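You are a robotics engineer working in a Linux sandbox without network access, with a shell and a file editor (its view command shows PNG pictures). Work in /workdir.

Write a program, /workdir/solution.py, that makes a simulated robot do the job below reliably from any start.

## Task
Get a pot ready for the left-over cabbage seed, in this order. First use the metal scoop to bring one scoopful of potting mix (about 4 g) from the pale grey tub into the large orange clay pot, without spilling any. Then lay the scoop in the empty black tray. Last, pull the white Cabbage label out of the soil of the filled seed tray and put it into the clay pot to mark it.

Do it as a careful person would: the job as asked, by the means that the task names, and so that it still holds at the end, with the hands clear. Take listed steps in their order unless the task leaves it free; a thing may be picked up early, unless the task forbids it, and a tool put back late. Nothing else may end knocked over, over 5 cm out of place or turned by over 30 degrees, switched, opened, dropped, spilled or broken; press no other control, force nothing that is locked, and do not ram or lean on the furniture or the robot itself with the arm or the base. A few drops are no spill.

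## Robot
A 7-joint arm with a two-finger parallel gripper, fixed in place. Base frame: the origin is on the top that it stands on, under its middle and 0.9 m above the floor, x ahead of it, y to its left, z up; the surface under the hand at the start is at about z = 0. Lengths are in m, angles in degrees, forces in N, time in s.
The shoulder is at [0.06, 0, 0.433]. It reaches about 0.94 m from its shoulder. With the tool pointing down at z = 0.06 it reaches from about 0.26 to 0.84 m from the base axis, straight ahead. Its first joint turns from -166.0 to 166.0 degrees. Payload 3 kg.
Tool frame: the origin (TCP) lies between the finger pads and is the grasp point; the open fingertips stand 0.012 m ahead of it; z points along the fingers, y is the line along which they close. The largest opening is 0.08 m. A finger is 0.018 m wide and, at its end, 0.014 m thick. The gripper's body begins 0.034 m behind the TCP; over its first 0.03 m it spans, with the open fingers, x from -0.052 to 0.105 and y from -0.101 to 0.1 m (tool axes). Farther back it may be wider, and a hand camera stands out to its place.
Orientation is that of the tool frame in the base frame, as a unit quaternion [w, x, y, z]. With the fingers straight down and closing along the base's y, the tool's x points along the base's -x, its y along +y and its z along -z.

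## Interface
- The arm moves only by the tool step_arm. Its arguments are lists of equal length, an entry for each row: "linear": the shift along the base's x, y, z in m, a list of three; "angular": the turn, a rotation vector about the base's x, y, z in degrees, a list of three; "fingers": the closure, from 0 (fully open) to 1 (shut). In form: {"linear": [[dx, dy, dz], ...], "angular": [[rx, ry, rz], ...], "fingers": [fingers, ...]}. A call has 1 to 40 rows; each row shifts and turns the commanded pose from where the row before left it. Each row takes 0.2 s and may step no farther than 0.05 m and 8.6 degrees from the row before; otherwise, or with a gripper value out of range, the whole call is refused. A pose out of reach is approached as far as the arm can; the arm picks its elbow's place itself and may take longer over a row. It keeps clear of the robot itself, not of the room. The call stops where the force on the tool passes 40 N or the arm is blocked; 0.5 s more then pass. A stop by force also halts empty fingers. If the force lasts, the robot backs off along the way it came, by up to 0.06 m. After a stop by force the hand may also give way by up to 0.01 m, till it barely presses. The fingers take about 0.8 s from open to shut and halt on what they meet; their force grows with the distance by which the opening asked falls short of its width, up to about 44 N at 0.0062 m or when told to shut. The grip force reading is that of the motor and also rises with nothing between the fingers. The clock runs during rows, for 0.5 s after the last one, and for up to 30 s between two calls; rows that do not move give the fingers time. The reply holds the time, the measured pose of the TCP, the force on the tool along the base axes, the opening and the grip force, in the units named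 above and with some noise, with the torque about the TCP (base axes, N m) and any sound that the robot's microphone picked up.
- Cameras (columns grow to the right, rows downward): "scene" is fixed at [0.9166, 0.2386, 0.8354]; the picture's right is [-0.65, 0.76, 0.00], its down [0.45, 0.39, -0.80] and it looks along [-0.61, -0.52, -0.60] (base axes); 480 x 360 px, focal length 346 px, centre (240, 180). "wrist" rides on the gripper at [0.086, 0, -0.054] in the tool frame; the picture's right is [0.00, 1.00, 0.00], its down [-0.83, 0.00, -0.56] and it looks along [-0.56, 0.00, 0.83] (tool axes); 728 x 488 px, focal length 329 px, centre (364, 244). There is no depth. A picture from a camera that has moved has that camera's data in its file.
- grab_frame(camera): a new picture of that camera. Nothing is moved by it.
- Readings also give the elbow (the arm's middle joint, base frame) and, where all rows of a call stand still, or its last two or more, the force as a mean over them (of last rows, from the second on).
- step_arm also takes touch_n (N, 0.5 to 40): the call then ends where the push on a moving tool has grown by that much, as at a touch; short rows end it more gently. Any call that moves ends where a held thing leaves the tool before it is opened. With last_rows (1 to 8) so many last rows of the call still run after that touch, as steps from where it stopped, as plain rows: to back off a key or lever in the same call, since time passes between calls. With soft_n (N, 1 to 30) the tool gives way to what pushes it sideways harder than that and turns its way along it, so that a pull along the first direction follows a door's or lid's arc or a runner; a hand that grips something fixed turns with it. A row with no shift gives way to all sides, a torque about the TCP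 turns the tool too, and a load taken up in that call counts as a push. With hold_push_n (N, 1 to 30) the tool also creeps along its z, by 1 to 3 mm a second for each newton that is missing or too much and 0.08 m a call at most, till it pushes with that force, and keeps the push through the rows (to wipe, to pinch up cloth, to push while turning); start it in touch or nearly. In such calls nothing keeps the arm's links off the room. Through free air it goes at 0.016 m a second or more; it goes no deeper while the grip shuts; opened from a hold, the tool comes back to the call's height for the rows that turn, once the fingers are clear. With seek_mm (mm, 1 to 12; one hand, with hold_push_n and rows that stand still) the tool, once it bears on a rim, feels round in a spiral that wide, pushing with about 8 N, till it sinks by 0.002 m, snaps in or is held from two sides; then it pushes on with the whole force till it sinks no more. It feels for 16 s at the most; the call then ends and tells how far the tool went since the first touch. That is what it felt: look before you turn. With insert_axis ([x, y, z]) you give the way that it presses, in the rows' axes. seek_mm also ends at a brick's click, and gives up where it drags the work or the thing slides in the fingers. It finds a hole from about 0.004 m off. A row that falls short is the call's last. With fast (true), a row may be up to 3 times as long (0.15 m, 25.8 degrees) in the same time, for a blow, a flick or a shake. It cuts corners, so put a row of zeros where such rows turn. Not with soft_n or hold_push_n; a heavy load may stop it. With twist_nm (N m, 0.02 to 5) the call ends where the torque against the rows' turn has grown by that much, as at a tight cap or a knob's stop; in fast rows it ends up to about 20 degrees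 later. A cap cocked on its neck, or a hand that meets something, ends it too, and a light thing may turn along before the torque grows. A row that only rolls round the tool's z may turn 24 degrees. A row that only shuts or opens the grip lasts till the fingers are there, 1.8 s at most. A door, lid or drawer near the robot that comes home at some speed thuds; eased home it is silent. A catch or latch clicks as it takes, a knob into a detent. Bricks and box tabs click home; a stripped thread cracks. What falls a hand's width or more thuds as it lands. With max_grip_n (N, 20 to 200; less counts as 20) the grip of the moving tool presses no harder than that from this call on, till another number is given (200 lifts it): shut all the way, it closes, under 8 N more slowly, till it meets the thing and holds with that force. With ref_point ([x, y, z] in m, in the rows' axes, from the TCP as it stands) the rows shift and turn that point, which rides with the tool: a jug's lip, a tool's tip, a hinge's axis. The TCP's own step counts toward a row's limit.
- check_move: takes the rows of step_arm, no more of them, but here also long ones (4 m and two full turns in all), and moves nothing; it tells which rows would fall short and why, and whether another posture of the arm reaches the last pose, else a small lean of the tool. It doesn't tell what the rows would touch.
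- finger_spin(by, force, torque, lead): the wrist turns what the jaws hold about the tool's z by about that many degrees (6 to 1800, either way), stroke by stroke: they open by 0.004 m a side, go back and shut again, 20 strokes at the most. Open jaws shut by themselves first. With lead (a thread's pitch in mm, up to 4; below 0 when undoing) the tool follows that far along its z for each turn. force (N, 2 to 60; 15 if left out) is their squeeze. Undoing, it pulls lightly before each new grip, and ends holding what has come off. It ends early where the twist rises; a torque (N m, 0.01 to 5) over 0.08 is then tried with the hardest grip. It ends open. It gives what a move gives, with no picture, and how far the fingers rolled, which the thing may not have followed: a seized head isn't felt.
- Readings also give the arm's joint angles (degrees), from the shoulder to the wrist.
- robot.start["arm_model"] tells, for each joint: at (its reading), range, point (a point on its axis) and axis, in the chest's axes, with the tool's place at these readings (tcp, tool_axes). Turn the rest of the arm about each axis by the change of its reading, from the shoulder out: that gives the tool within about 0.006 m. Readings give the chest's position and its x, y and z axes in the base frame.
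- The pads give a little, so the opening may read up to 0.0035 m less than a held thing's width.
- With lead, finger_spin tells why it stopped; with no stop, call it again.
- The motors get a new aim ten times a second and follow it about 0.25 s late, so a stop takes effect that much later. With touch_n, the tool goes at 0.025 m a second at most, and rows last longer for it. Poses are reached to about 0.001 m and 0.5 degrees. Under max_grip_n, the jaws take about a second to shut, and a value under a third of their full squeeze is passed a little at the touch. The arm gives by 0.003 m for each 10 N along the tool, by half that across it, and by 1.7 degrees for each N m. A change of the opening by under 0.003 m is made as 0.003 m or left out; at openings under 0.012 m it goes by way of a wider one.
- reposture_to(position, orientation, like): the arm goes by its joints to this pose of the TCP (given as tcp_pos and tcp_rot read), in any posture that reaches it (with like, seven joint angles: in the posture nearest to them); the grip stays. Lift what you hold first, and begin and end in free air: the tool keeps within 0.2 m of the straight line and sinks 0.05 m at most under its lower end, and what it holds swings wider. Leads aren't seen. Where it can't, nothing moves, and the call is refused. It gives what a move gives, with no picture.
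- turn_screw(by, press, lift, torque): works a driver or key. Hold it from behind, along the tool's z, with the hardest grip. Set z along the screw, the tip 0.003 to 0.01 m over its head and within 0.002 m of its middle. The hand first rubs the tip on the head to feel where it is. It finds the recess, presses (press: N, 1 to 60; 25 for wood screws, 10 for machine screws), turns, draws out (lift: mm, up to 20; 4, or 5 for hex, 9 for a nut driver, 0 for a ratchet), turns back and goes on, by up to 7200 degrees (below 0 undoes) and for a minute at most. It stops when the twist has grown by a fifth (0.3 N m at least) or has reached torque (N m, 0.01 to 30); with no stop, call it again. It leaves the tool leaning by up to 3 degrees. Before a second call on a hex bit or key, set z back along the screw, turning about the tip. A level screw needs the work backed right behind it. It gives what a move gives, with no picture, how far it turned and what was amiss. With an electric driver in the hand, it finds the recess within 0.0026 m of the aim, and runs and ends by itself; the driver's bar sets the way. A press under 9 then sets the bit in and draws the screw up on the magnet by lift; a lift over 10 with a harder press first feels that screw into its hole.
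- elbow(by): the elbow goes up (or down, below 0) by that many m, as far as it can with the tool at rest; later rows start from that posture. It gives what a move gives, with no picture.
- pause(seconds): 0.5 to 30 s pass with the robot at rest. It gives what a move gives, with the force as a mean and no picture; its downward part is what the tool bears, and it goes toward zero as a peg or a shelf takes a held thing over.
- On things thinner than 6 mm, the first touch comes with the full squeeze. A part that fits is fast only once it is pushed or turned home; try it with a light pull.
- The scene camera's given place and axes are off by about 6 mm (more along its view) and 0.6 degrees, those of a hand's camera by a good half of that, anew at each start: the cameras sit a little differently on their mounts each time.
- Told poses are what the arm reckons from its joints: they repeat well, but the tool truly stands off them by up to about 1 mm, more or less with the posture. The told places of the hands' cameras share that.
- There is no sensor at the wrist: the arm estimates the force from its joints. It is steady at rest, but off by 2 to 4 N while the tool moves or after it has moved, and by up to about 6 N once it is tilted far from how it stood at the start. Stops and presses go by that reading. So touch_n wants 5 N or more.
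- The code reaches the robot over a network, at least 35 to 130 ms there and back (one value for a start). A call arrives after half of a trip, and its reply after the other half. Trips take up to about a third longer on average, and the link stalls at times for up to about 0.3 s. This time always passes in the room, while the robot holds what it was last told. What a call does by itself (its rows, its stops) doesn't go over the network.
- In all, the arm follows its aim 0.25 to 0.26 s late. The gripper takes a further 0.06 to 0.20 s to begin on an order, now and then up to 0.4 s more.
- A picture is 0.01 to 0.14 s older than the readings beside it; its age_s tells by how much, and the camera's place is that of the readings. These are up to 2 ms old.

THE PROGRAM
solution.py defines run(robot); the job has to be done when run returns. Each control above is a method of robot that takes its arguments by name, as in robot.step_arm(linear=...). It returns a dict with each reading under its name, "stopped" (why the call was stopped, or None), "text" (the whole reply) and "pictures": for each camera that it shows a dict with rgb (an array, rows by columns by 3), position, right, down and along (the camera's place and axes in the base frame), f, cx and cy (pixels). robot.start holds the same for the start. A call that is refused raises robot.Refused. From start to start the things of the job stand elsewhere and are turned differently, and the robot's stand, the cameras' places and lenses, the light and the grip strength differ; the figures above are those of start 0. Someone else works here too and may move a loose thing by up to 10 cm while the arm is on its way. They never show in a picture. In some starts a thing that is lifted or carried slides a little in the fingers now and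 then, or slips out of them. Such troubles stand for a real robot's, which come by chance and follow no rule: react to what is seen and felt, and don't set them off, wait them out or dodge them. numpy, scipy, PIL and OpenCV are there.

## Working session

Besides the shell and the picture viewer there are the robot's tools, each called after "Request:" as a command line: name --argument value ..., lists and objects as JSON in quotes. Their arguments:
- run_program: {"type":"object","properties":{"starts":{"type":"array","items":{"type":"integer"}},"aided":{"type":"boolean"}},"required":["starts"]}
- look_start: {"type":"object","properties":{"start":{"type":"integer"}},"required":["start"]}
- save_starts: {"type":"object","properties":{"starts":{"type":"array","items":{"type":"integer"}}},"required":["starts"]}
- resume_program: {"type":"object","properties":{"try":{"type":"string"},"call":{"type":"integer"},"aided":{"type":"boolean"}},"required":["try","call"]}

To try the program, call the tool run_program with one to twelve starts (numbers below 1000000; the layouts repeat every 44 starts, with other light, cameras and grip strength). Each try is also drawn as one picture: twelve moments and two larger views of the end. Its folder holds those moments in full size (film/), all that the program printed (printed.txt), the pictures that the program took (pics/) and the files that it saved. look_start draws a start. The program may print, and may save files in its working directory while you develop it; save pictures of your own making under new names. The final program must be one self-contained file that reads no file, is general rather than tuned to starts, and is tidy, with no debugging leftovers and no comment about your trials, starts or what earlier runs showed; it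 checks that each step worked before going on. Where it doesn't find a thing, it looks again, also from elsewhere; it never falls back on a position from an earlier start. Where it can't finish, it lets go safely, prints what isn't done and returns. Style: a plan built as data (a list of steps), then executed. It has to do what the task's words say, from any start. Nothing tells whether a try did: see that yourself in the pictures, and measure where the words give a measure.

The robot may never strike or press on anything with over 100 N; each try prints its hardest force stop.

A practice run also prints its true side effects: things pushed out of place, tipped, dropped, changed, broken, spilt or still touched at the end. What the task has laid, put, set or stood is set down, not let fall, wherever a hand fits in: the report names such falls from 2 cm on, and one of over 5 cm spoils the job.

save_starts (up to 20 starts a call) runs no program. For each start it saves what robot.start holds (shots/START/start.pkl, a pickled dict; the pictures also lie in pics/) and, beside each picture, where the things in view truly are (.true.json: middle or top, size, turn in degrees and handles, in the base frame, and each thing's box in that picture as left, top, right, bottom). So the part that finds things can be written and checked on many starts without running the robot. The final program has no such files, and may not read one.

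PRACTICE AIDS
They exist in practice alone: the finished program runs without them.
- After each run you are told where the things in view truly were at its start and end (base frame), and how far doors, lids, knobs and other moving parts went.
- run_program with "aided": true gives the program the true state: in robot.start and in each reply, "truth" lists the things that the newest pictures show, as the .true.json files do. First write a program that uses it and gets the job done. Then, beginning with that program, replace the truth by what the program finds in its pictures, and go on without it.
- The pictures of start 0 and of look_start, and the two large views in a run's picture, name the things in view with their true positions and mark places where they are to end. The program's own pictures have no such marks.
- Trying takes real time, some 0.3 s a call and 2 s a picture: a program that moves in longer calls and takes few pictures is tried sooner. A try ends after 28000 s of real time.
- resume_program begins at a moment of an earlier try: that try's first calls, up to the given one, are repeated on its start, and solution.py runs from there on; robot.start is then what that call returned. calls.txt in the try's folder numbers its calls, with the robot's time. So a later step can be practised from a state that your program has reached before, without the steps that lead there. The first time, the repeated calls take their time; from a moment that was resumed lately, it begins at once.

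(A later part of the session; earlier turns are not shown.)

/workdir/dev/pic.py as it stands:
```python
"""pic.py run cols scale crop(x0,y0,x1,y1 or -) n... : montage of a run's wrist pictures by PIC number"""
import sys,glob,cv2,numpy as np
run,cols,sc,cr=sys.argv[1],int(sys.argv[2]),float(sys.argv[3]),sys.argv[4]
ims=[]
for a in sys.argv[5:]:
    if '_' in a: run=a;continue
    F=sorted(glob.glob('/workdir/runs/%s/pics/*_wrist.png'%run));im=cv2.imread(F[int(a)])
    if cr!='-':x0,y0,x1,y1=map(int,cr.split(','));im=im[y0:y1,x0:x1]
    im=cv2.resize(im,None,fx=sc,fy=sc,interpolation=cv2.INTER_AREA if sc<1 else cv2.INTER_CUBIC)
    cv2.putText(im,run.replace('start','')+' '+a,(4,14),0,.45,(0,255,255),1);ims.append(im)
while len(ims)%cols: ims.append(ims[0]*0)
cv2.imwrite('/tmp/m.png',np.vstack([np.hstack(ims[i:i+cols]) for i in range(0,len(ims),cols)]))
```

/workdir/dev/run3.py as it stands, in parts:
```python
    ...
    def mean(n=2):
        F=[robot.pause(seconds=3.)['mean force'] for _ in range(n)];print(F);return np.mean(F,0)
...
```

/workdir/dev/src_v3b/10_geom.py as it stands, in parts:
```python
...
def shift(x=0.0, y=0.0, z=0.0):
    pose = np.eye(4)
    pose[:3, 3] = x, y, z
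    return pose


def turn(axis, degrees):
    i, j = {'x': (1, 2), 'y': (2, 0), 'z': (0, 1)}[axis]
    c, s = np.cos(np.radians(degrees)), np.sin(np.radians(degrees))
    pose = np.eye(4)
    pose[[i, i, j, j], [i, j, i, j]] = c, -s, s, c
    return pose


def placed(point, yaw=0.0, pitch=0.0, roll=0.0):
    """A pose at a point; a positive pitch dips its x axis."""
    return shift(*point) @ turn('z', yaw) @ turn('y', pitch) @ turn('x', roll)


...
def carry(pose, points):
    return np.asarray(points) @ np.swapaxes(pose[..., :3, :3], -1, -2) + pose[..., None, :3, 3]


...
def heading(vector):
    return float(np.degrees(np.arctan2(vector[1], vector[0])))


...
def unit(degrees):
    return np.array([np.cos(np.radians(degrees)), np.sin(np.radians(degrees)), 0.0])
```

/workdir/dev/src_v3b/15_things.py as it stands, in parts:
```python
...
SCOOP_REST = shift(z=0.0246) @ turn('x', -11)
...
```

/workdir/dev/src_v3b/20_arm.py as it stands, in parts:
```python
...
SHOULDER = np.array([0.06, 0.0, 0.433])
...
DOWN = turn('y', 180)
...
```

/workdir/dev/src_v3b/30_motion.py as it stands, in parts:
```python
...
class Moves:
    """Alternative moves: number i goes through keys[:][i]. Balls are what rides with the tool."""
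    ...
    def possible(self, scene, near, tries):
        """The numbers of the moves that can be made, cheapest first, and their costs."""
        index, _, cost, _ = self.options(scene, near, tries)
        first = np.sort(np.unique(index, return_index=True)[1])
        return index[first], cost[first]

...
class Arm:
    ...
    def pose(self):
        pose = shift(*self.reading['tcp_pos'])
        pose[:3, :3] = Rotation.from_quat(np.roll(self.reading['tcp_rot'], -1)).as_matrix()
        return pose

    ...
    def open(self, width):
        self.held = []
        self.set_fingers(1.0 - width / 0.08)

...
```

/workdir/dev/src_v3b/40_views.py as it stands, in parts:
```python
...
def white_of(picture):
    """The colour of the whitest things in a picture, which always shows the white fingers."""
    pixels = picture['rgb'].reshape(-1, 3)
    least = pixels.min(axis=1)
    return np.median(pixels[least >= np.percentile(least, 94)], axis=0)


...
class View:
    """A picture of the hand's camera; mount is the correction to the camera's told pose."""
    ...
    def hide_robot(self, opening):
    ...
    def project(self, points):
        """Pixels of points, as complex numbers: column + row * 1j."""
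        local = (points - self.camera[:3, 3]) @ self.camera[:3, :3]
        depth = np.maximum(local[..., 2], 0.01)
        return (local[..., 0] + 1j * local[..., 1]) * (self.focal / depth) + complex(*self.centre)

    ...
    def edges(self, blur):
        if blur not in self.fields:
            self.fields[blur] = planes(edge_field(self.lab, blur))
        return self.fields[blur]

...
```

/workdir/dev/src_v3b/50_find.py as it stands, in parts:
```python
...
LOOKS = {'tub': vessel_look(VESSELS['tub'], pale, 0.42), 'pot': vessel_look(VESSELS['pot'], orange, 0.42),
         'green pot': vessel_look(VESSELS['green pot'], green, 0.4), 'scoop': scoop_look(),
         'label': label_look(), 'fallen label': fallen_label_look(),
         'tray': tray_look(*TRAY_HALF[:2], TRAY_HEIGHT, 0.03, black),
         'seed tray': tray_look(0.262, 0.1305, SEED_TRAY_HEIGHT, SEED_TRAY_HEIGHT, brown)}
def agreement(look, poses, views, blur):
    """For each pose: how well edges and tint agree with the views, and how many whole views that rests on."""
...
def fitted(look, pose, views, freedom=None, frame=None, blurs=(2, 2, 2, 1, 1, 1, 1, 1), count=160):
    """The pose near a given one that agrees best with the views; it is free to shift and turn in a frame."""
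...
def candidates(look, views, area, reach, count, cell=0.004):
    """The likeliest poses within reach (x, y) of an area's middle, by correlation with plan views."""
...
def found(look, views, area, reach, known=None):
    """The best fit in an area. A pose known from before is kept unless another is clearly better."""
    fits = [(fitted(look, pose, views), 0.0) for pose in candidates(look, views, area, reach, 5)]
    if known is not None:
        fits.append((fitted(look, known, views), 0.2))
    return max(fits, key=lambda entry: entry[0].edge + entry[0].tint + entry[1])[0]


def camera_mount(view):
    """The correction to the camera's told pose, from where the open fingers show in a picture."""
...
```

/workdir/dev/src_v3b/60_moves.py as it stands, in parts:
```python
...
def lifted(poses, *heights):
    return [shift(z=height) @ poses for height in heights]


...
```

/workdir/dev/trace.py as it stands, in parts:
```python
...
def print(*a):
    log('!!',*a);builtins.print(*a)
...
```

View /tmp/m.png

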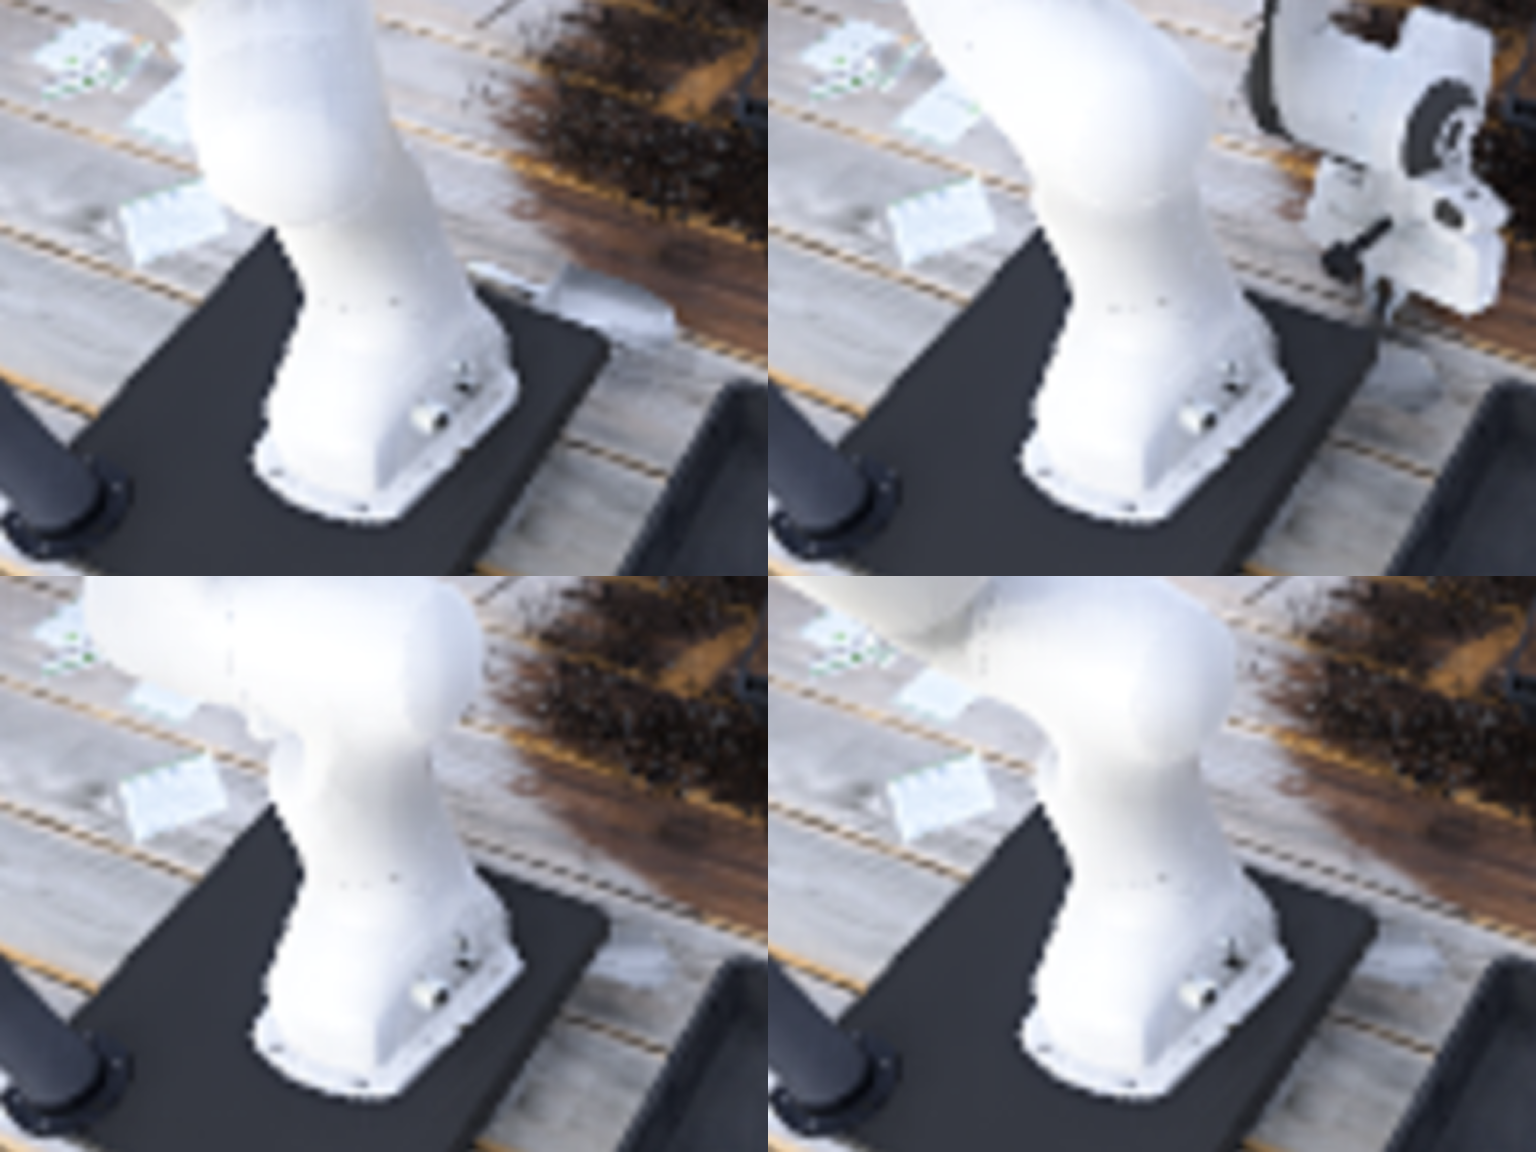

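```bash
cd /workdir && grep -n "" runs/050_start8344/calls.txt | sed -n 150,200p | cut -d: -f2 | tr '\n' ';'; echo; ls runs/050_start8344/pics/*_wrist.png | xargs -n1 basename | cat -n | tr '\n' ' ' | tr -s ' \t' ' '; echo; grep -l "slipped" runs/*/printed.txt | xargs grep -H slipped | sed 's/runs.//;s/.printed.txt//' | sort | uniq -c
```

```text
150 209.2 s check_move;151 210.3 s pause;152 210.4 s grab_frame;153 211.0 s check_move;154 212.9 s step_arm;155 213.0 s check_move;156 214.1 s pause;157 214.2 s grab_frame;158 214.8 s check_move;159 216.4 s step_arm;160 216.4 s check_move;161 217.5 s pause;162 217.6 s grab_frame;163 218.3 s check_move;164 223.1 s step_arm;165 223.2 s check_move;166 224.2 s pause;167 224.3 s grab_frame;168 225.1 s check_move;169 231.9 s step_arm;170 232.0 s check_move;171 233.0 s pause;172 233.1 s grab_frame;173 233.9 s check_move;174 235.5 s step_arm;175 235.6 s check_move;176 236.6 s pause;177 236.7 s grab_frame;178 237.5 s check_move;179 239.3 s step_arm;180 239.3 s check_move;181 240.4 s pause;182 240.5 s grab_frame;183 241.4 s check_move;184 243.2 s step_arm;185 243.2 s check_move;186 244.3 s pause;187 244.4 s grab_frame;188 244.9 s check_move;189 246.5 s step_arm;190 246.6 s check_move;191 247.7 s pause;192 247.7 s grab_frame;193 248.3 s check_move;194 249.9 s step_arm;195 249.9 s check_move;196 251.0 s pause;197 251.1 s grab_frame;198 251.7 s check_move;199 253.7 s step_arm;200 253.7 s check_move;
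 1 000_wrist.png 2 001_wrist.png 3 003_wrist.png 4 009_wrist.png 5 015_wrist.png 6 021_wrist.png 7 027_wrist.png 8 034_wrist.png 9 040_wrist.png 10 045_wrist.png 11 059_wrist.png 12 065_wrist.png 13 070_wrist.png 14 076_wrist.png 15 083_wrist.png 16 086_wrist.png 17 094_wrist.png 18 097_wrist.png 19 103_wrist.png 20 107_wrist.png 21 115_wrist.png 22 121_wrist.png 23 124_wrist.png 24 131_wrist.png 25 137_wrist.png 26 142_wrist.png 27 147_wrist.png 28 153_wrist.png 29 158_wrist.png 30 164_wrist.png 31 180_wrist.png 32 185_wrist.png 33 190_wrist.png 34 196_wrist.png 35 201_wrist.png 36 207_wrist.png 37 212_wrist.png 38 217_wrist.png 39 222_wrist.png 40 228_wrist.png 41 233_wrist.png 42 238_wrist.png 43 244_wrist.png 44 249_wrist.png 45 254_wrist.png 46 260_wrist.png 47 265_wrist.png 48 270_wrist.png 49 276_wrist.png 50 281_wrist.png 51 286_wrist.png 52 291_wrist.png 53 297_wrist.png 54 302_wrist.png 55 307_wrist.png 56 312_wrist.png 57 318_wrist.png 58 323_wrist.png 59 328_wrist.png 60 333_wrist.png 61 338_wrist.png 62 344_wrist.png 63 349_wrist.png 64 354_wrist.png 65 359_wrist.png 66 365_wrist.png 67 370_wrist.png 68 375_wrist.png 69 380_wrist.png 70 385_wrist.png 71 391_wrist.png 72 396_wrist.png 73 401_wrist.png 74 406_wrist.png 75 411_wrist.png 76 417_wrist.png 77 422_wrist.png 78 427_wrist.png 79 432_wrist.png 
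      1 014_start1:    raise Slipped('the thing slipped out of the fingers')
      1 014_start1:<run_path>.Slipped: the thing slipped out of the fingers
      1 015_start0:    raise Slipped('it slipped out of the fingers')
      1 015_start0:<run_path>.Slipped: it slipped out of the fingers
      1 020_start3:pull_label: it slipped out of the fingers
      1 021_start0:take_scoop: it slipped out of the fingers
      1 021_start2:(w 3.5 h 15) pull_label: it slipped out of the fingers
      1 021_start2:take_scoop: it slipped out of the fingers
      1 021_start9:bring_scoop_into_reach: it slipped out of the fingers
      2 022_start19:bring_scoop_into_reach: it slipped out of the fingers
      1 022_start19:take_scoop: it slipped out of the fingers
      1 022_start3:(w 3.4 h 24) (w 3.2 h 38) (w 3.5 h 41) (w 3.8 h 44) (w 3.6 h 47) pull_label: it slipped out of the fingers
      1 023_start14:take_scoop: it slipped out of the fingers
      2 023_start17:take_scoop: it slipped out of the fingers
      1 023_start19:take_scoop: it slipped out of the fingers
      1 024_start12:fill_scoop: it slipped out of the fingers
      1 024_start23:(w 7.0 h 26) (w 4.1 h 29) pull_label: it slipped out of the fingers
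      1 024_start25:(w 9.5 h 26) (w 7.0 h 29) (w 6.3 h 32) (w 6.0 h 34) (w 1.3 h 35) (w 2.2 h 33) (w 1.0 h 31) (w 2.9 h 28) (w 5.8 h 27) (w 3.4 h 29) pull_label: it slipped out of the fingers
      1 024_start28:bring_scoop_into_reach: it slipped out of the fingers
      1 027_start12:pull_label: it slipped out of the fingers
      1 036_start191:take_scoop: it slipped out of the fingers
      1 036_start236:(w 7.2 h 26) (w 2.5 h 29) fill_scoop: it slipped out of the fingers
      1 036_start551:(w 7.8 h 26) (w 4.8 h 29) (w 4.5 h 30) pull_label: it slipped out of the fingers
      2 036_start551:take_scoop: it slipped out of the fingers
      1 036_start596:take_scoop: it slipped out of the fingers
      1 037_start1015:take_scoop: it slipped out of the fingers
      1 037_start1195:bring_scoop_into_reach: it slipped out of the fingers
      3 037_start1195:take_scoop: it slipped out of the fingers
      1 037_start236:take_scoop: it slipped out of the fingers
      1 037_start925:take_scoop: it slipped out of the fingers
      1 039_start1329:bring_scoop_into_reach: it slipped out of the fingers
      1 039_start1419:take_scoop: it slipped out of the fingers
      1 039_start925:bring_scoop_into_reach: it slipped out of the fingers
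      1 039_start925:take_scoop: it slipped out of the fingers
      1 040_start2055:bring_scoop_into_reach: it slipped out of the fingers
      1 040_start2055:fill_scoop: it slipped out of the fingers
      1 043_start3563:take_scoop: it slipped out of the fingers
      1 044_start4779:take_scoop: it slipped out of the fingers
      2 047_start4497:bring_scoop_into_reach: it slipped out of the fingers
      5 047_start4638:take_scoop: it slipped out of the fingers
      1 048_start6600:put_label_in_pot: it slipped out of the fingers
      2 048_start6835:take_scoop: it slipped out of the fingers
      1 050_start8248:pull_label: it slipped out of the fingers
      1 050_start8344:put_label_in_pot: it slipped out of the fingers
```

View /workdir/runs/050_start8344/film.png

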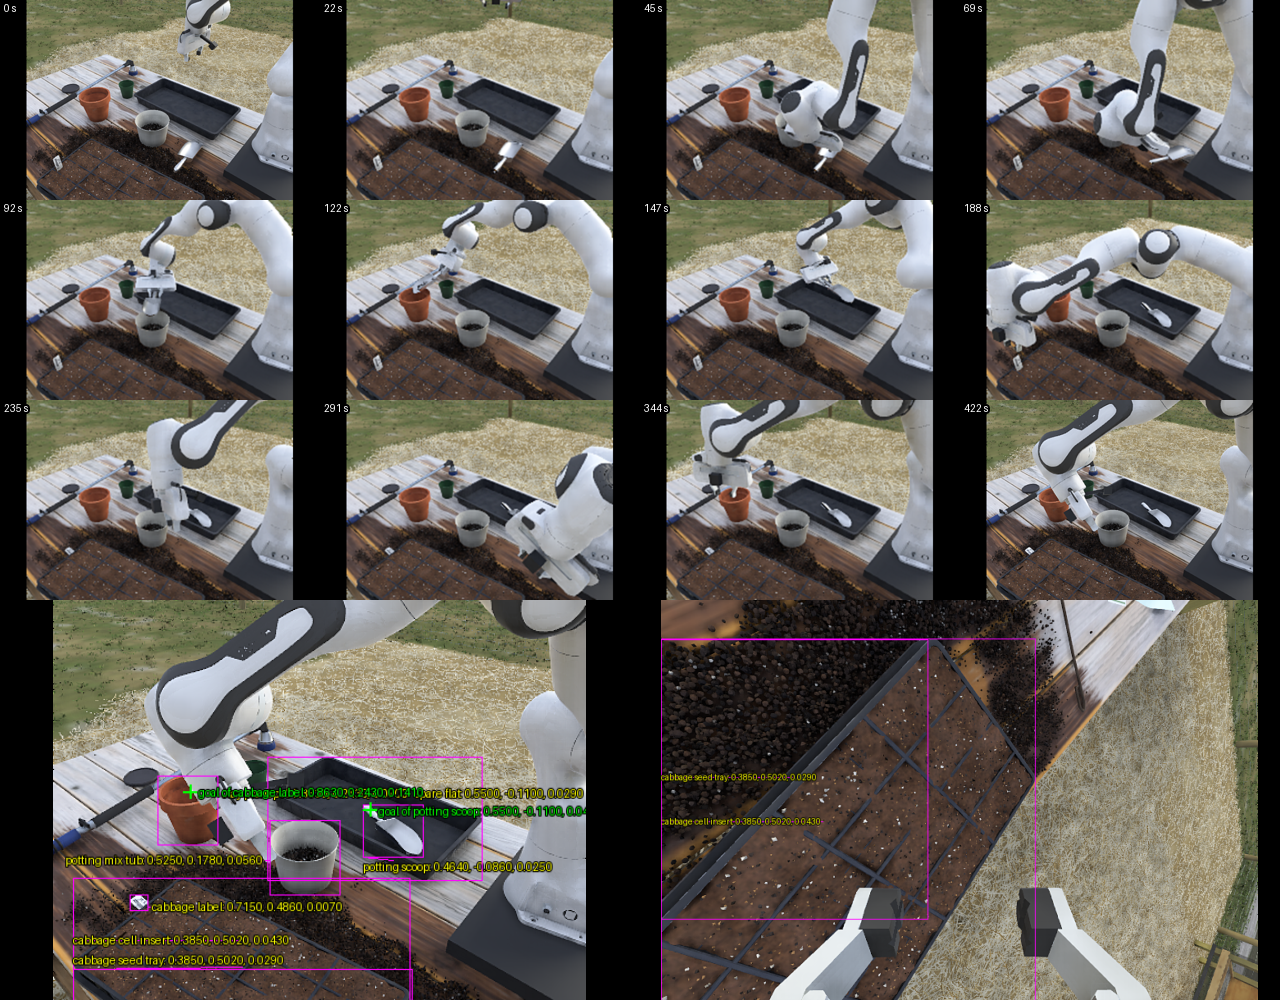

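```bash
cd /workdir && sed -n 132,150p runs/050_start8344/calls.txt | tr '\n' ';'; echo; cat > /tmp/lib.py <<'E'
import sys,glob,json,re,cv2,numpy as np
exec(''.join(open(f).read() for f in sorted(glob.glob('/workdir/src/[1-7]*.py'))))
np.set_printoptions(precision=3,suppress=True)
def pic(f):
    j=json.load(open(f[:-4]+'.json'));j=j.get('camera',j) if isinstance(j.get('camera'),dict) else j
    j['rgb']=cv2.imread(f)[...,::-1];return j
def load(run,idx,opening=.08,first=1):
    F=sorted(glob.glob('/workdir/runs/%s/pics/*_wrist.png'%run));p=pic(F[first])
    white=white_of(p);mount=camera_mount(View(p,white,np.eye(4)))
    return [View(pic(F[i]),white,mount).hide_robot(opening) for i in idx]
def draw(v,look,pose,half=110,sc=2):
    px=v.project(carry(pose,look.edges[:,:3]));c=px.mean()
    im=cv2.resize(v.rgb[...,::-1],None,fx=sc,fy=sc,interpolation=cv2.INTER_CUBIC)
    for p in px: cv2.circle(im,(int((p.real+.5)*sc),int((p.imag+.5)*sc)),1,(0,0,255),-1)
    im=cv2.copyMakeBorder(im,900,900,900,900,0);x,y=int(np.clip(c.real,0,728)*sc)+900,int(np.clip(c.imag,0,488)*sc)+900
    return im[y-half*sc:y+half*sc,x-half*sc:x+half*sc]
E
cat > /tmp/l.py <<'E'
exec(open('/tmp/lib.py').read())
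V=load('049_start6600',range(-6,0))
L=LOOKS['fallen label'];L.rest=shift(z=.002)@turn('y',-90)
f=found(L,V[:3],shift(.545,-.696,.004),(.25,.25));print(f.edge,f.pose[:3,3],heading(f.pose[:3,2]))
for vs in (V[:3],V[3:],V):
    mid=carry(f.pose,[(0,0,-.05)])[0]
    g=fitted(L,f.pose,vs,(.003,.003,.004,4,4,4),shift(*mid),blurs=(4,4,2,2,2,1,1,1,1,1),count=400);print(g.edge,carry(g.pose,[(0,0,0),(0,0,-.05),(0,0,-.1)]),heading(g.pose[:3,2]))
cv2.imwrite('/tmp/m.png',np.vstack([np.hstack([draw(v,L,g.pose,80,3) for v in V[i:i+3]]) for i in(0,3)]))
E
python3 /tmp/l.py
```

```text
132 183.4 s pause;133 183.5 s grab_frame;134 184.8 s check_move;135 187.0 s step_arm;136 187.1 s check_move;137 188.2 s pause;138 188.2 s grab_frame;139 189.5 s step_arm;140 192.5 s step_arm;141 193.5 s step_arm;142 196.4 s step_arm;143 197.2 s step_arm;144 198.9 s check_move;145 201.7 s step_arm;146 202.8 s step_arm;147 204.6 s step_arm;148 205.0 s check_move;149 209.2 s step_arm;150 209.2 s check_move;
0.9240925699085384 [ 0.61  -0.776  0.006] -65.64533084273627
0.9646209416451392 [[ 0.609 -0.775  0.008]
 [ 0.589 -0.729  0.007]
 [ 0.568 -0.684  0.005]] -65.87224703331245
0.6717331804238357 [[ 0.619 -0.77   0.008]
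 [ 0.59  -0.729  0.008]
 [ 0.561 -0.688  0.008]] -54.4469739341096
0.5601350512159498 [[ 0.611 -0.778  0.005]
 [ 0.59  -0.733  0.004]
 [ 0.568 -0.688  0.002]] -64.40281560030027
```

View /tmp/m.png

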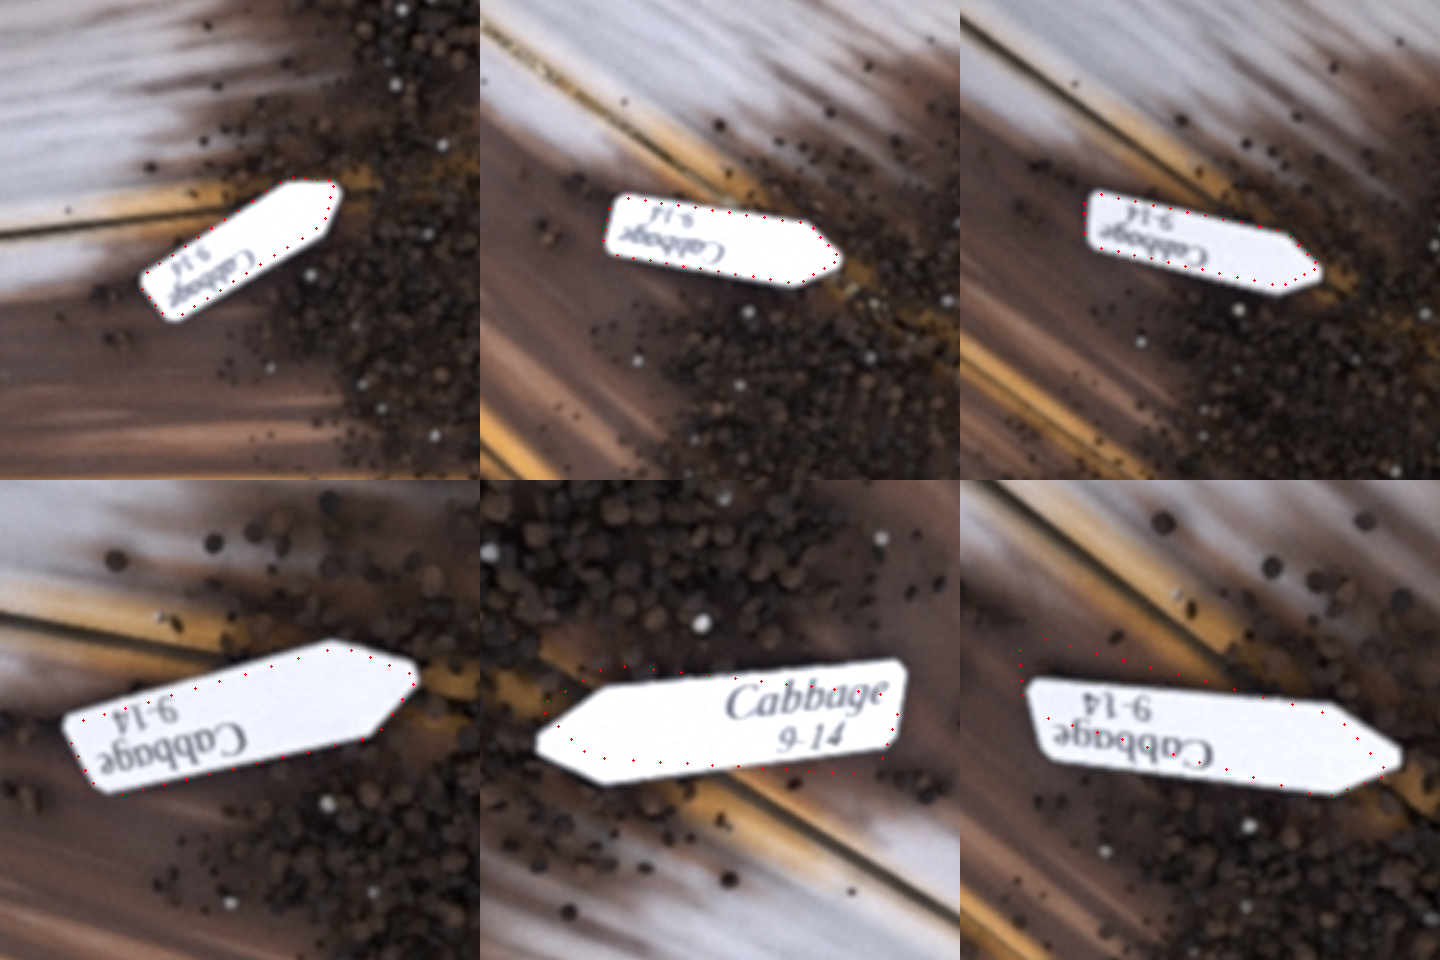

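```bash
cd /workdir && cat > /tmp/l.py <<'E'
exec(open('/tmp/lib.py').read())
near=np.array([30,40,0,80,0,60,0.])
def pinches(label):
    ch=list(product((-0.02,-0.045,-0.07),range(-50,51,10),(0,180)))
    g=[shift(0.012,0,a)@turn('y',-90-l)@turn('z',f) for a,l,f in ch]
    return Moves(lifted(label@np.array(g),0.06,0.012,0)),ch
def drags(label):
    out=heading(label[:3,3]-SHOULDER)
    ch=list(product((-0.012,-0.05,-0.085),(-30,0,30),(15,30,45),(0,90,180,270)))
    P=np.array([placed(carry(label,[(0.012,0,a)])[0],out+s,-l)@turn('z',f)@DOWN for a,s,l,f in ch])
    return Moves(lifted(P,0.06,0.012,0)+lifted(shift(*unit(out)*-0.08)@P,0,0.06)),ch
for r in (.72,.76,.79,.82,.85,.88):
    row=[]
    for rel in (0,30,60,90,150,180):
        lab=placed(SHOULDER*[1,1,0]+unit(30)*r+[0,0,.007],30+rel)@turn('y',-90)@shift(z=.05)
        row.append((len(pinches(lab)[0].possible({},near,900)[0]),len(drags(lab)[0].possible({},near,900)[0])))
    print(r,row)
for back in (0,.04,.08):
  scene={'tub':shift(.525,.178),'pot':shift(.863,.243),'tray':placed((.55,-.11,0),0),'seed tray':placed(np.array((.385,.502,0))-back*unit(36),9)}
  for yaw in (0,180):
    lab=placed((.715,.486,.007),yaw)@turn('y',-90)@shift(z=.05)
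    for f in (pinches,drags):
        m,ch=f(lab);i,c=m.possible(scene,near,900);print(back,yaw,f.__name__,[ch[k] for k in i][:8])
E
python3 /tmp/l.py; python3 dev/pic.py 050_start8344 4 .55 - 29 30 31 32 33 34 35 36
```

```text
0.72 [(37, 62), (38, 62), (42, 62), (54, 62), (38, 63), (35, 62)]
0.76 [(30, 63), (30, 63), (34, 63), (38, 63), (30, 63), (30, 63)]
0.79 [(24, 51), (24, 51), (24, 55), (0, 63), (24, 51), (24, 50)]
0.82 [(17, 30), (14, 29), (1, 32), (0, 27), (10, 30), (14, 29)]
0.85 [(6, 9), (4, 9), (0, 5), (0, 0), (4, 9), (4, 9)]
0.88 [(0, 0), (0, 0), (0, 0), (0, 0), (0, 0), (0, 0)]
0 0 pinches []
0 0 drags []
0 180 pinches []
0 180 drags []
0.04 0 pinches []
0.04 0 drags []
0.04 180 pinches []
0.04 180 drags []
0.08 0 pinches [(-0.02, 10, 180), (-0.045, 20, 180), (-0.045, 30, 180), (-0.02, 20, 180)]
0.08 0 drags []
0.08 180 pinches [(-0.07, -20, 0), (-0.045, -30, 0), (-0.07, -30, 0)]
0.08 180 drags []
```

View /tmp/m.png

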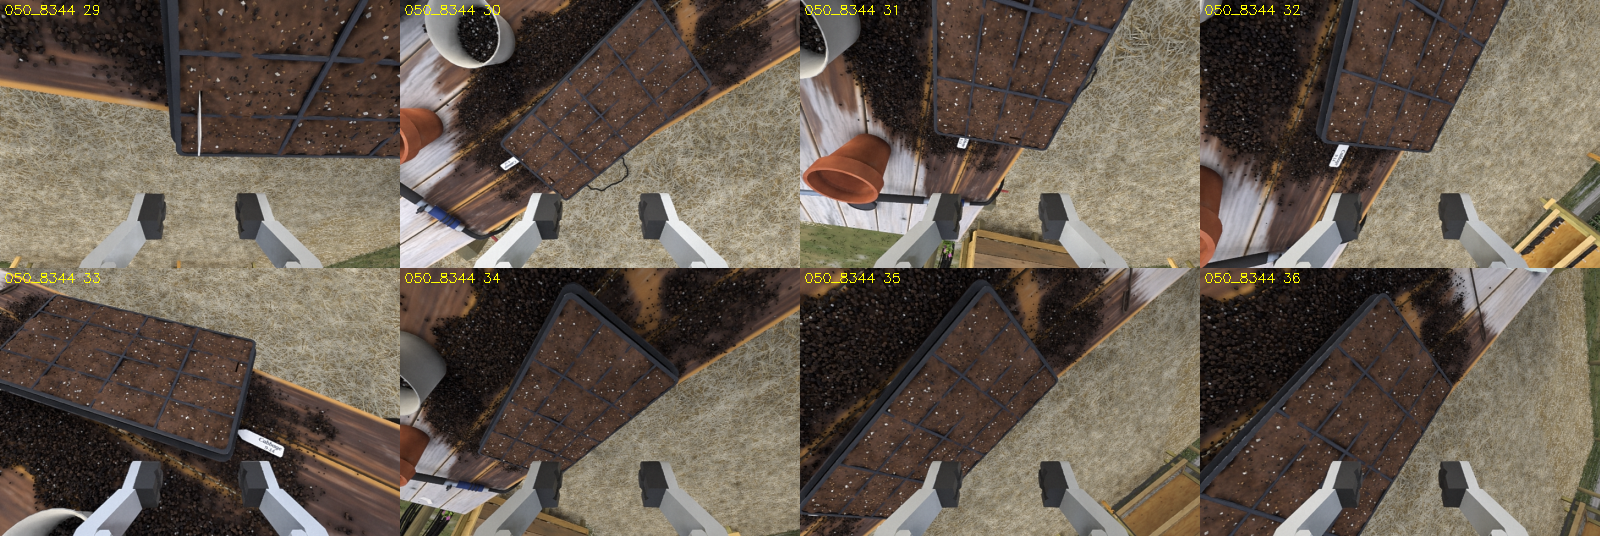

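```bash
cd /workdir && cat > /tmp/l.py <<'E'
exec(open('/tmp/lib.py').read())
V=load('050_start8534',range(9,13),.044)+load('050_start8534',range(13,30),0)
L=LOOKS['scoop']
true=placed((.142,-.07,0),-76)@shift(-.022)@SCOOP_REST
g=fitted(L,true,[V[2],V[4],V[6]]);print(g)
ims=[]
for i,v in enumerate(V):
    e,t,s=agreement(L,g.pose[None],[v],1);print(i+9,e,t,s)
    if s>.2: ims.append(draw(v,L,g.pose,100,2));cv2.putText(ims[-1],str(i+9),(4,20),0,.7,(0,255,255),2)
ims=(ims+[ims[0]*0]*8)[:8]
cv2.imwrite('/tmp/m.png',np.vstack([np.hstack(ims[i:i+4]) for i in(0,4)]))
for name,idx,c,r in (('a',[0],(.38,-.02),.14),('a',[0,1],(.38,-.02),.2),('a',[0,1,2],(.38,-.02),.3),('b',[4],(.22,.1),.14),('b',[4,5],(.22,.1),.2),('b',[4,5,6],(.22,.1),.3),('b',[4,5,6,7],(.22,.1),.4)):
    vs=[V[i] for i in idx]
    print(idx,'true',[round(float(x[0]),2) for x in agreement(L,g.pose[None],vs,1)])
    for k,p in enumerate(candidates(L,vs,shift(*c),(r,r),12)):
        f=fitted(L,p,vs)
        if k<3 or np.linalg.norm((f.pose-g.pose)[:3,3])<.03: print('   ',k,f.pose[:2,3],round(heading(f.pose[:3,0])),'%.2f %.2f %.2f'%(f.edge,f.tint,f.seen))
E
python3 /tmp/l.py
```

```text
Fit(pose=array([[ 0.221,  0.943,  0.248,  0.135],
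       [-0.975,  0.214,  0.057, -0.053],
       [ 0.001, -0.255,  0.967,  0.025],
       [ 0.   ,  0.   ,  0.   ,  1.   ]]), edge=np.float64(0.7417068503629587), tint=np.float64(0.7690645685602326), seen=np.float64(1.5106407701969147))
9 [0.33] [0.594] [0.364]
10 [0.545] [0.653] [0.407]
11 [0.706] [0.615] [0.526]
12 [0.457] [0.841] [0.117]
13 [0.734] [0.831] [0.569]
14 [0.418] [0.904] [0.273]
15 [0.556] [0.798] [0.416]
16 [0.477] [0.727] [0.37]
17 [0.473] [0.721] [0.37]
18 [0.524] [0.628] [0.461]
19 [0.657] [0.671] [0.634]
20 [0.685] [0.596] [0.462]
21 [0.553] [0.742] [0.415]
22 [0.661] [0.644] [0.49]
23 [0.588] [0.721] [0.615]
24 [0.385] [0.814] [0.325]
25 [0.493] [0.755] [0.553]
26 [0.37] [0.899] [0.289]
27 [0.429] [0.822] [0.322]
28 [0.] [0.] [0.]
29 [0.] [0.] [0.]
[0] true [0.33, 0.59, 0.36]
    0 [ 0.245 -0.066] 87 0.36 0.97 1.00
    1 [0.289 0.098] 99 0.39 0.98 1.00
    2 [0.242 0.022] -90 0.36 0.98 1.00
[0, 1] true [0.48, 0.63, 0.77]
    0 [0.289 0.134] -97 0.30 0.99 2.00
    1 [0.29  0.168] -93 0.34 0.99 2.00
    2 [0.194 0.069] -83 0.38 0.99 1.49
[0, 1, 2] true [0.61, 0.64, 1.3]
    0 [0.289 0.133] -98 0.35 0.99 3.00
    1 [0.283 0.265] 95 0.26 0.99 1.90
    2 [0.232 0.007] -90 0.33 0.99 3.00
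[4] true [0.73, 0.83, 0.57]
    0 [0.28  0.153] -96 0.34 0.98 1.00
    1 [0.282 0.236] 92 0.34 0.98 1.00
    2 [0.205 0.02 ] 92 0.41 0.98 1.00
[4, 5] true [0.68, 0.87, 0.84]
    0 [0.186 0.083] -87 0.29 0.98 1.90
    1 [0.279 0.157] -93 0.26 0.97 1.77
    2 [0.197 0.252] -93 0.29 0.99 1.79
[4, 5, 6] true [0.67, 0.86, 1.26]
    0 [0.275 0.153] -97 0.24 0.98 2.82
    1 [0.278 0.273] 95 0.27 0.99 2.05
    2 [0.184 0.084] -82 0.24 0.99 3.00
[4, 5, 6, 7] true [0.65, 0.85, 1.63]
    0 [0.27  0.143] -96 0.23 0.99 3.87
    1 [0.269 0.129] -96 0.25 0.99 3.94
    2 [0.185 0.084] -81 0.23 0.99 3.93
```

View /tmp/m.png

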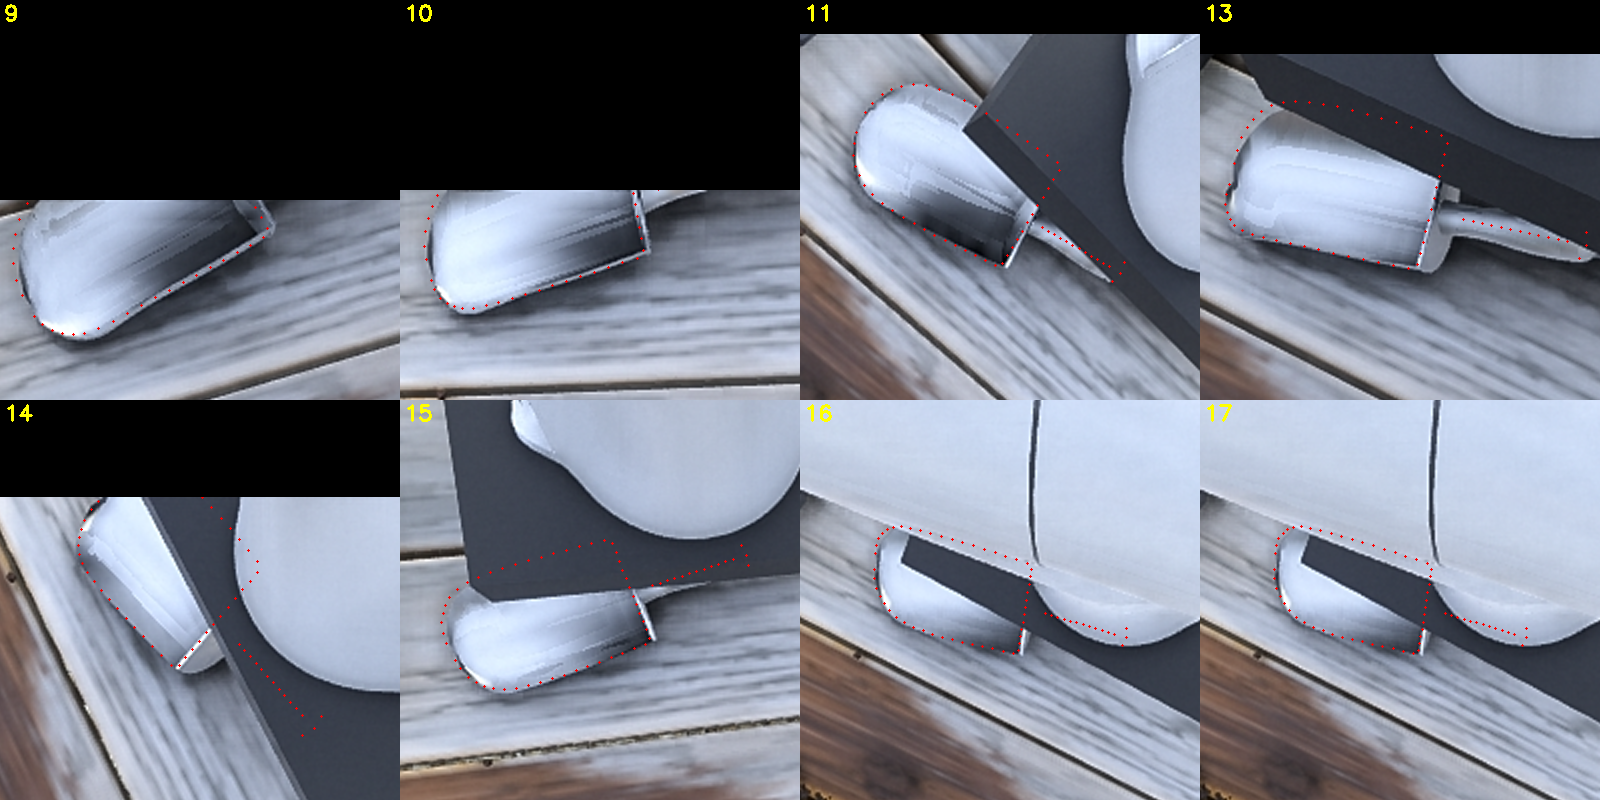

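```bash
cd /workdir && nproc; grep -h -A14 "## slide seed" runs/*/log.txt | grep " F " | awk '{for(i=1;i<=NF;i++) if($i=="F") print $(i+1),$(i+2),$(i+3)}' | head -40 | tr '\n' ' '; cat > /tmp/stats.py <<'E'
exec(open('/tmp/lib.py').read())
import pickle
from multiprocessing import Pool
cv2.setNumThreads(1)
L=LOOKS['scoop']
cross=np.abs(L.edges[:,4])>0.6
LC=replace(L,edges=L.edges[cross])
def one(run):
    V=load(run,range(3,9))
    f=found(L,V[:4],shift(.25),(.35,.5))
    out=[]
    for idx in ([0],[1],[2],[3],[4],[5],[0,1,2,3]):
        vs=[V[i] for i in idx]
        t=fitted(L,f.pose,vs)
        out.append((run,idx,'T',t.edge,t.tint,t.seen,agreement(LC,t.pose[None],vs,1)[0][0],t.pose))
        for p in candidates(L,vs,shift(*f.pose[:2,3]),(.35,.35),6):
            g=fitted(L,p,vs)
            if np.linalg.norm((g.pose-f.pose)[:3,3])>.12: out.append((run,idx,'F',g.edge,g.tint,g.seen,agreement(LC,g.pose[None],vs,1)[0][0],g.pose))
    return out
runs=sorted(d.split('/')[-1] for r in ('043','044','048','050') for d in glob.glob('/workdir/runs/%s_*'%r))
with Pool(4) as p: R=sum(p.map(one,runs),[])
pickle.dump(R,open('/tmp/stats.pkl','wb'));print(cross.sum(),len(cross))
E
time python3 /tmp/stats.py
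```

```text
2
[-1.5, 1.0, -0.9] [-1.6, 1.2, -0.8] [-1.6, 1.4, -0.8] [-0.7, 1.0, 0.8] [-0.1, -0.5, -0.3] [10.3, 1.2, 8.3] [-1.8, 0.4, -2.0] [-1.9, 0.3, -1.5] [-2.2, 1.7, -0.2] [-1.9, 1.1, -0.8] [-1.6, 1.6, -2.3] [-1.2, 1.9, -1.9] [-1.4, 1.8, -1.7] [-0.6, 0.1, 0.3] [-1.1, 1.2, 1.3] [8.2, 1.1, 10.4] [-1.9, 1.3, -1.0] [-1.8, 1.3, -0.9] [-1.8, 1.6, -2.1] [-1.6, 1.6, -2.2] [0.5, -0.1, 0.1] [0.2, 0.2, -0.3] [0.1, 0.0, -0.4] [0.9, -0.3, -0.2] [-1.5, 1.2, 0.4] [-11.3, 3.9, 14.9] [-1.7, 0.5, -0.1] [-1.6, 0.2, -0.1] [-1.5, 0.1, 0.0] [-0.5, 0.6, -2.3] [-0.7, -1.0, -2.8] [0.5, 0.6, -2.0] [0.6, 1.5, -1.7] [0.7, 1.2, -1.5] [-1.5, -0.7, 0.1] [-0.1, 0.7, 0.8] [9.3, 1.2, 11.7] [0.9, 2.9, -1.1] [0.5, 2.5, -0.9] [-0.5, 0.9, -2.0] 23 77
real	1m53.592s
user	3m38.135s
sys	0m4.164s
```

```bash
cd /workdir && python3 - <<'E'
import pickle,numpy as np
R=pickle.load(open('/tmp/stats.pkl','rb'))
T=[r for r in R if r[2]=='T' and r[5]>.6];F=[r for r in R if r[2]=='F' and r[5]>.6]
for n,S in(('T',T),('F',F)):
    a=np.array([r[3:7] for r in S]);print(n,len(S));print(np.percentile(a,[0,1,5,25,50,75,95,99,100],axis=0).round(2).T)
print('false, high edge');[print(r[0],r[1],np.round(r[3:7],2),r[7][:2,3].round(2)) for r in sorted(F,key=lambda r:-r[3])[:14]]
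print('true, low cross');[print(r[0],r[1],np.round(r[3:7],2)) for r in sorted(T,key=lambda r:r[6])[:14]]
print('true, low edge');[print(r[0],r[1],np.round(r[3:7],2)) for r in sorted(T,key=lambda r:r[3])[:14]]
E
```

```text
T 300
[[0.53 0.57 0.63 0.75 0.82 0.88 0.94 0.99 1.03]
 [0.69 0.75 0.81 0.9  0.95 0.97 0.98 0.98 0.99]
 [0.6  0.61 0.66 1.   1.   1.   3.81 4.   4.  ]
 [0.23 0.39 0.48 0.61 0.7  0.77 0.88 0.91 1.  ]]
F 1379
[[ 0.02  0.19  0.24  0.31  0.36  0.4   0.49  0.56  0.64]
 [ 0.17  0.73  0.8   0.94  0.97  0.98  0.99  0.99  1.  ]
 [ 0.61  0.75  0.84  1.    1.    1.    3.7   4.    4.  ]
 [-0.45 -0.35 -0.29 -0.2  -0.1   0.03  0.35  0.57  0.8 ]]
false, high edge
050_start8534 [1] [0.64 0.84 0.81 0.55] [ 0.15 -0.23]
050_start8057 [1] [0.62 0.79 0.79 0.46] [0.33 0.05]
050_start8248 [1] [0.61 0.79 0.83 0.48] [0.33 0.05]
044_start4873 [1] [0.6  0.94 0.78 0.49] [ 0.28 -0.  ]
044_start4638 [2] [0.59 0.98 1.   0.65] [0.57 0.09]
050_start8010 [0] [0.58 0.87 0.84 0.5 ] [0.33 0.05]
044_start4779 [3] [0.58 0.98 1.   0.55] [ 0.27 -0.3 ]
043_start3348 [1] [0.58 0.86 0.9  0.43] [0.28 0.1 ]
043_start3455 [1] [0.58 0.8  0.87 0.41] [0.32 0.05]
043_start3085 [4] [0.58 0.98 0.77 0.75] [0.28 0.11]
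044_start4685 [0] [0.57 0.84 0.96 0.44] [ 0.15 -0.23]
048_start6600 [2] [0.57 0.69 1.   0.33] [ 0.35 -0.11]
050_start8295 [0] [0.56 0.89 0.8  0.49] [0.33 0.05]
048_start6742 [1] [0.56 0.83 0.89 0.35] [ 0.19 -0.19]
true, low cross
044_start4591 [5] [0.55 0.95 0.66 0.23]
043_start3348 [0, 1, 2, 3] [0.65 0.9  4.   0.33]
043_start3136 [3] [0.58 0.87 1.   0.35]
044_start4544 [0] [0.54 0.96 0.86 0.39]
050_start8534 [5] [0.62 0.89 0.94 0.41]
050_start8391 [0, 1, 2, 3] [0.72 0.8  2.85 0.42]
043_start3085 [3] [0.78 0.9  1.   0.42]
044_start4450 [1] [0.77 0.91 1.   0.42]
044_start4920 [4] [0.65 0.79 1.   0.43]
044_start4450 [0] [0.79 0.97 1.   0.43]
050_start8391 [0] [0.79 0.88 1.   0.44]
048_start6976 [0, 1, 2, 3] [0.63 0.86 2.65 0.45]
043_start3187 [0] [0.72 0.98 1.   0.46]
043_start3085 [0, 1, 2, 3] [0.74 0.98 4.   0.48]
true, low edge
044_start4638 [0, 1, 2, 3] [0.53 0.96 3.94 0.56]
044_start4544 [0] [0.54 0.96 0.86 0.39]
044_start4591 [5] [0.55 0.95 0.66 0.23]
044_start4591 [3] [0.57 0.95 1.   0.58]
043_start3136 [4] [0.58 0.9  1.   0.5 ]
050_start8104 [0, 1, 2, 3] [0.58 0.99 2.74 0.62]
043_start3136 [3] [0.58 0.87 1.   0.35]
044_start4544 [4] [0.59 0.91 1.   0.68]
044_start4779 [4] [0.6  0.92 1.   0.52]
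050_start8104 [2] [0.61 0.97 1.   0.65]
043_start3566 [4] [0.62 0.95 1.   0.48]
050_start8010 [4] [0.62 0.95 1.   0.55]
050_start8534 [5] [0.62 0.89 0.94 0.41]
044_start4544 [0, 1, 2, 3] [0.62 0.94 3.48 0.53]
```

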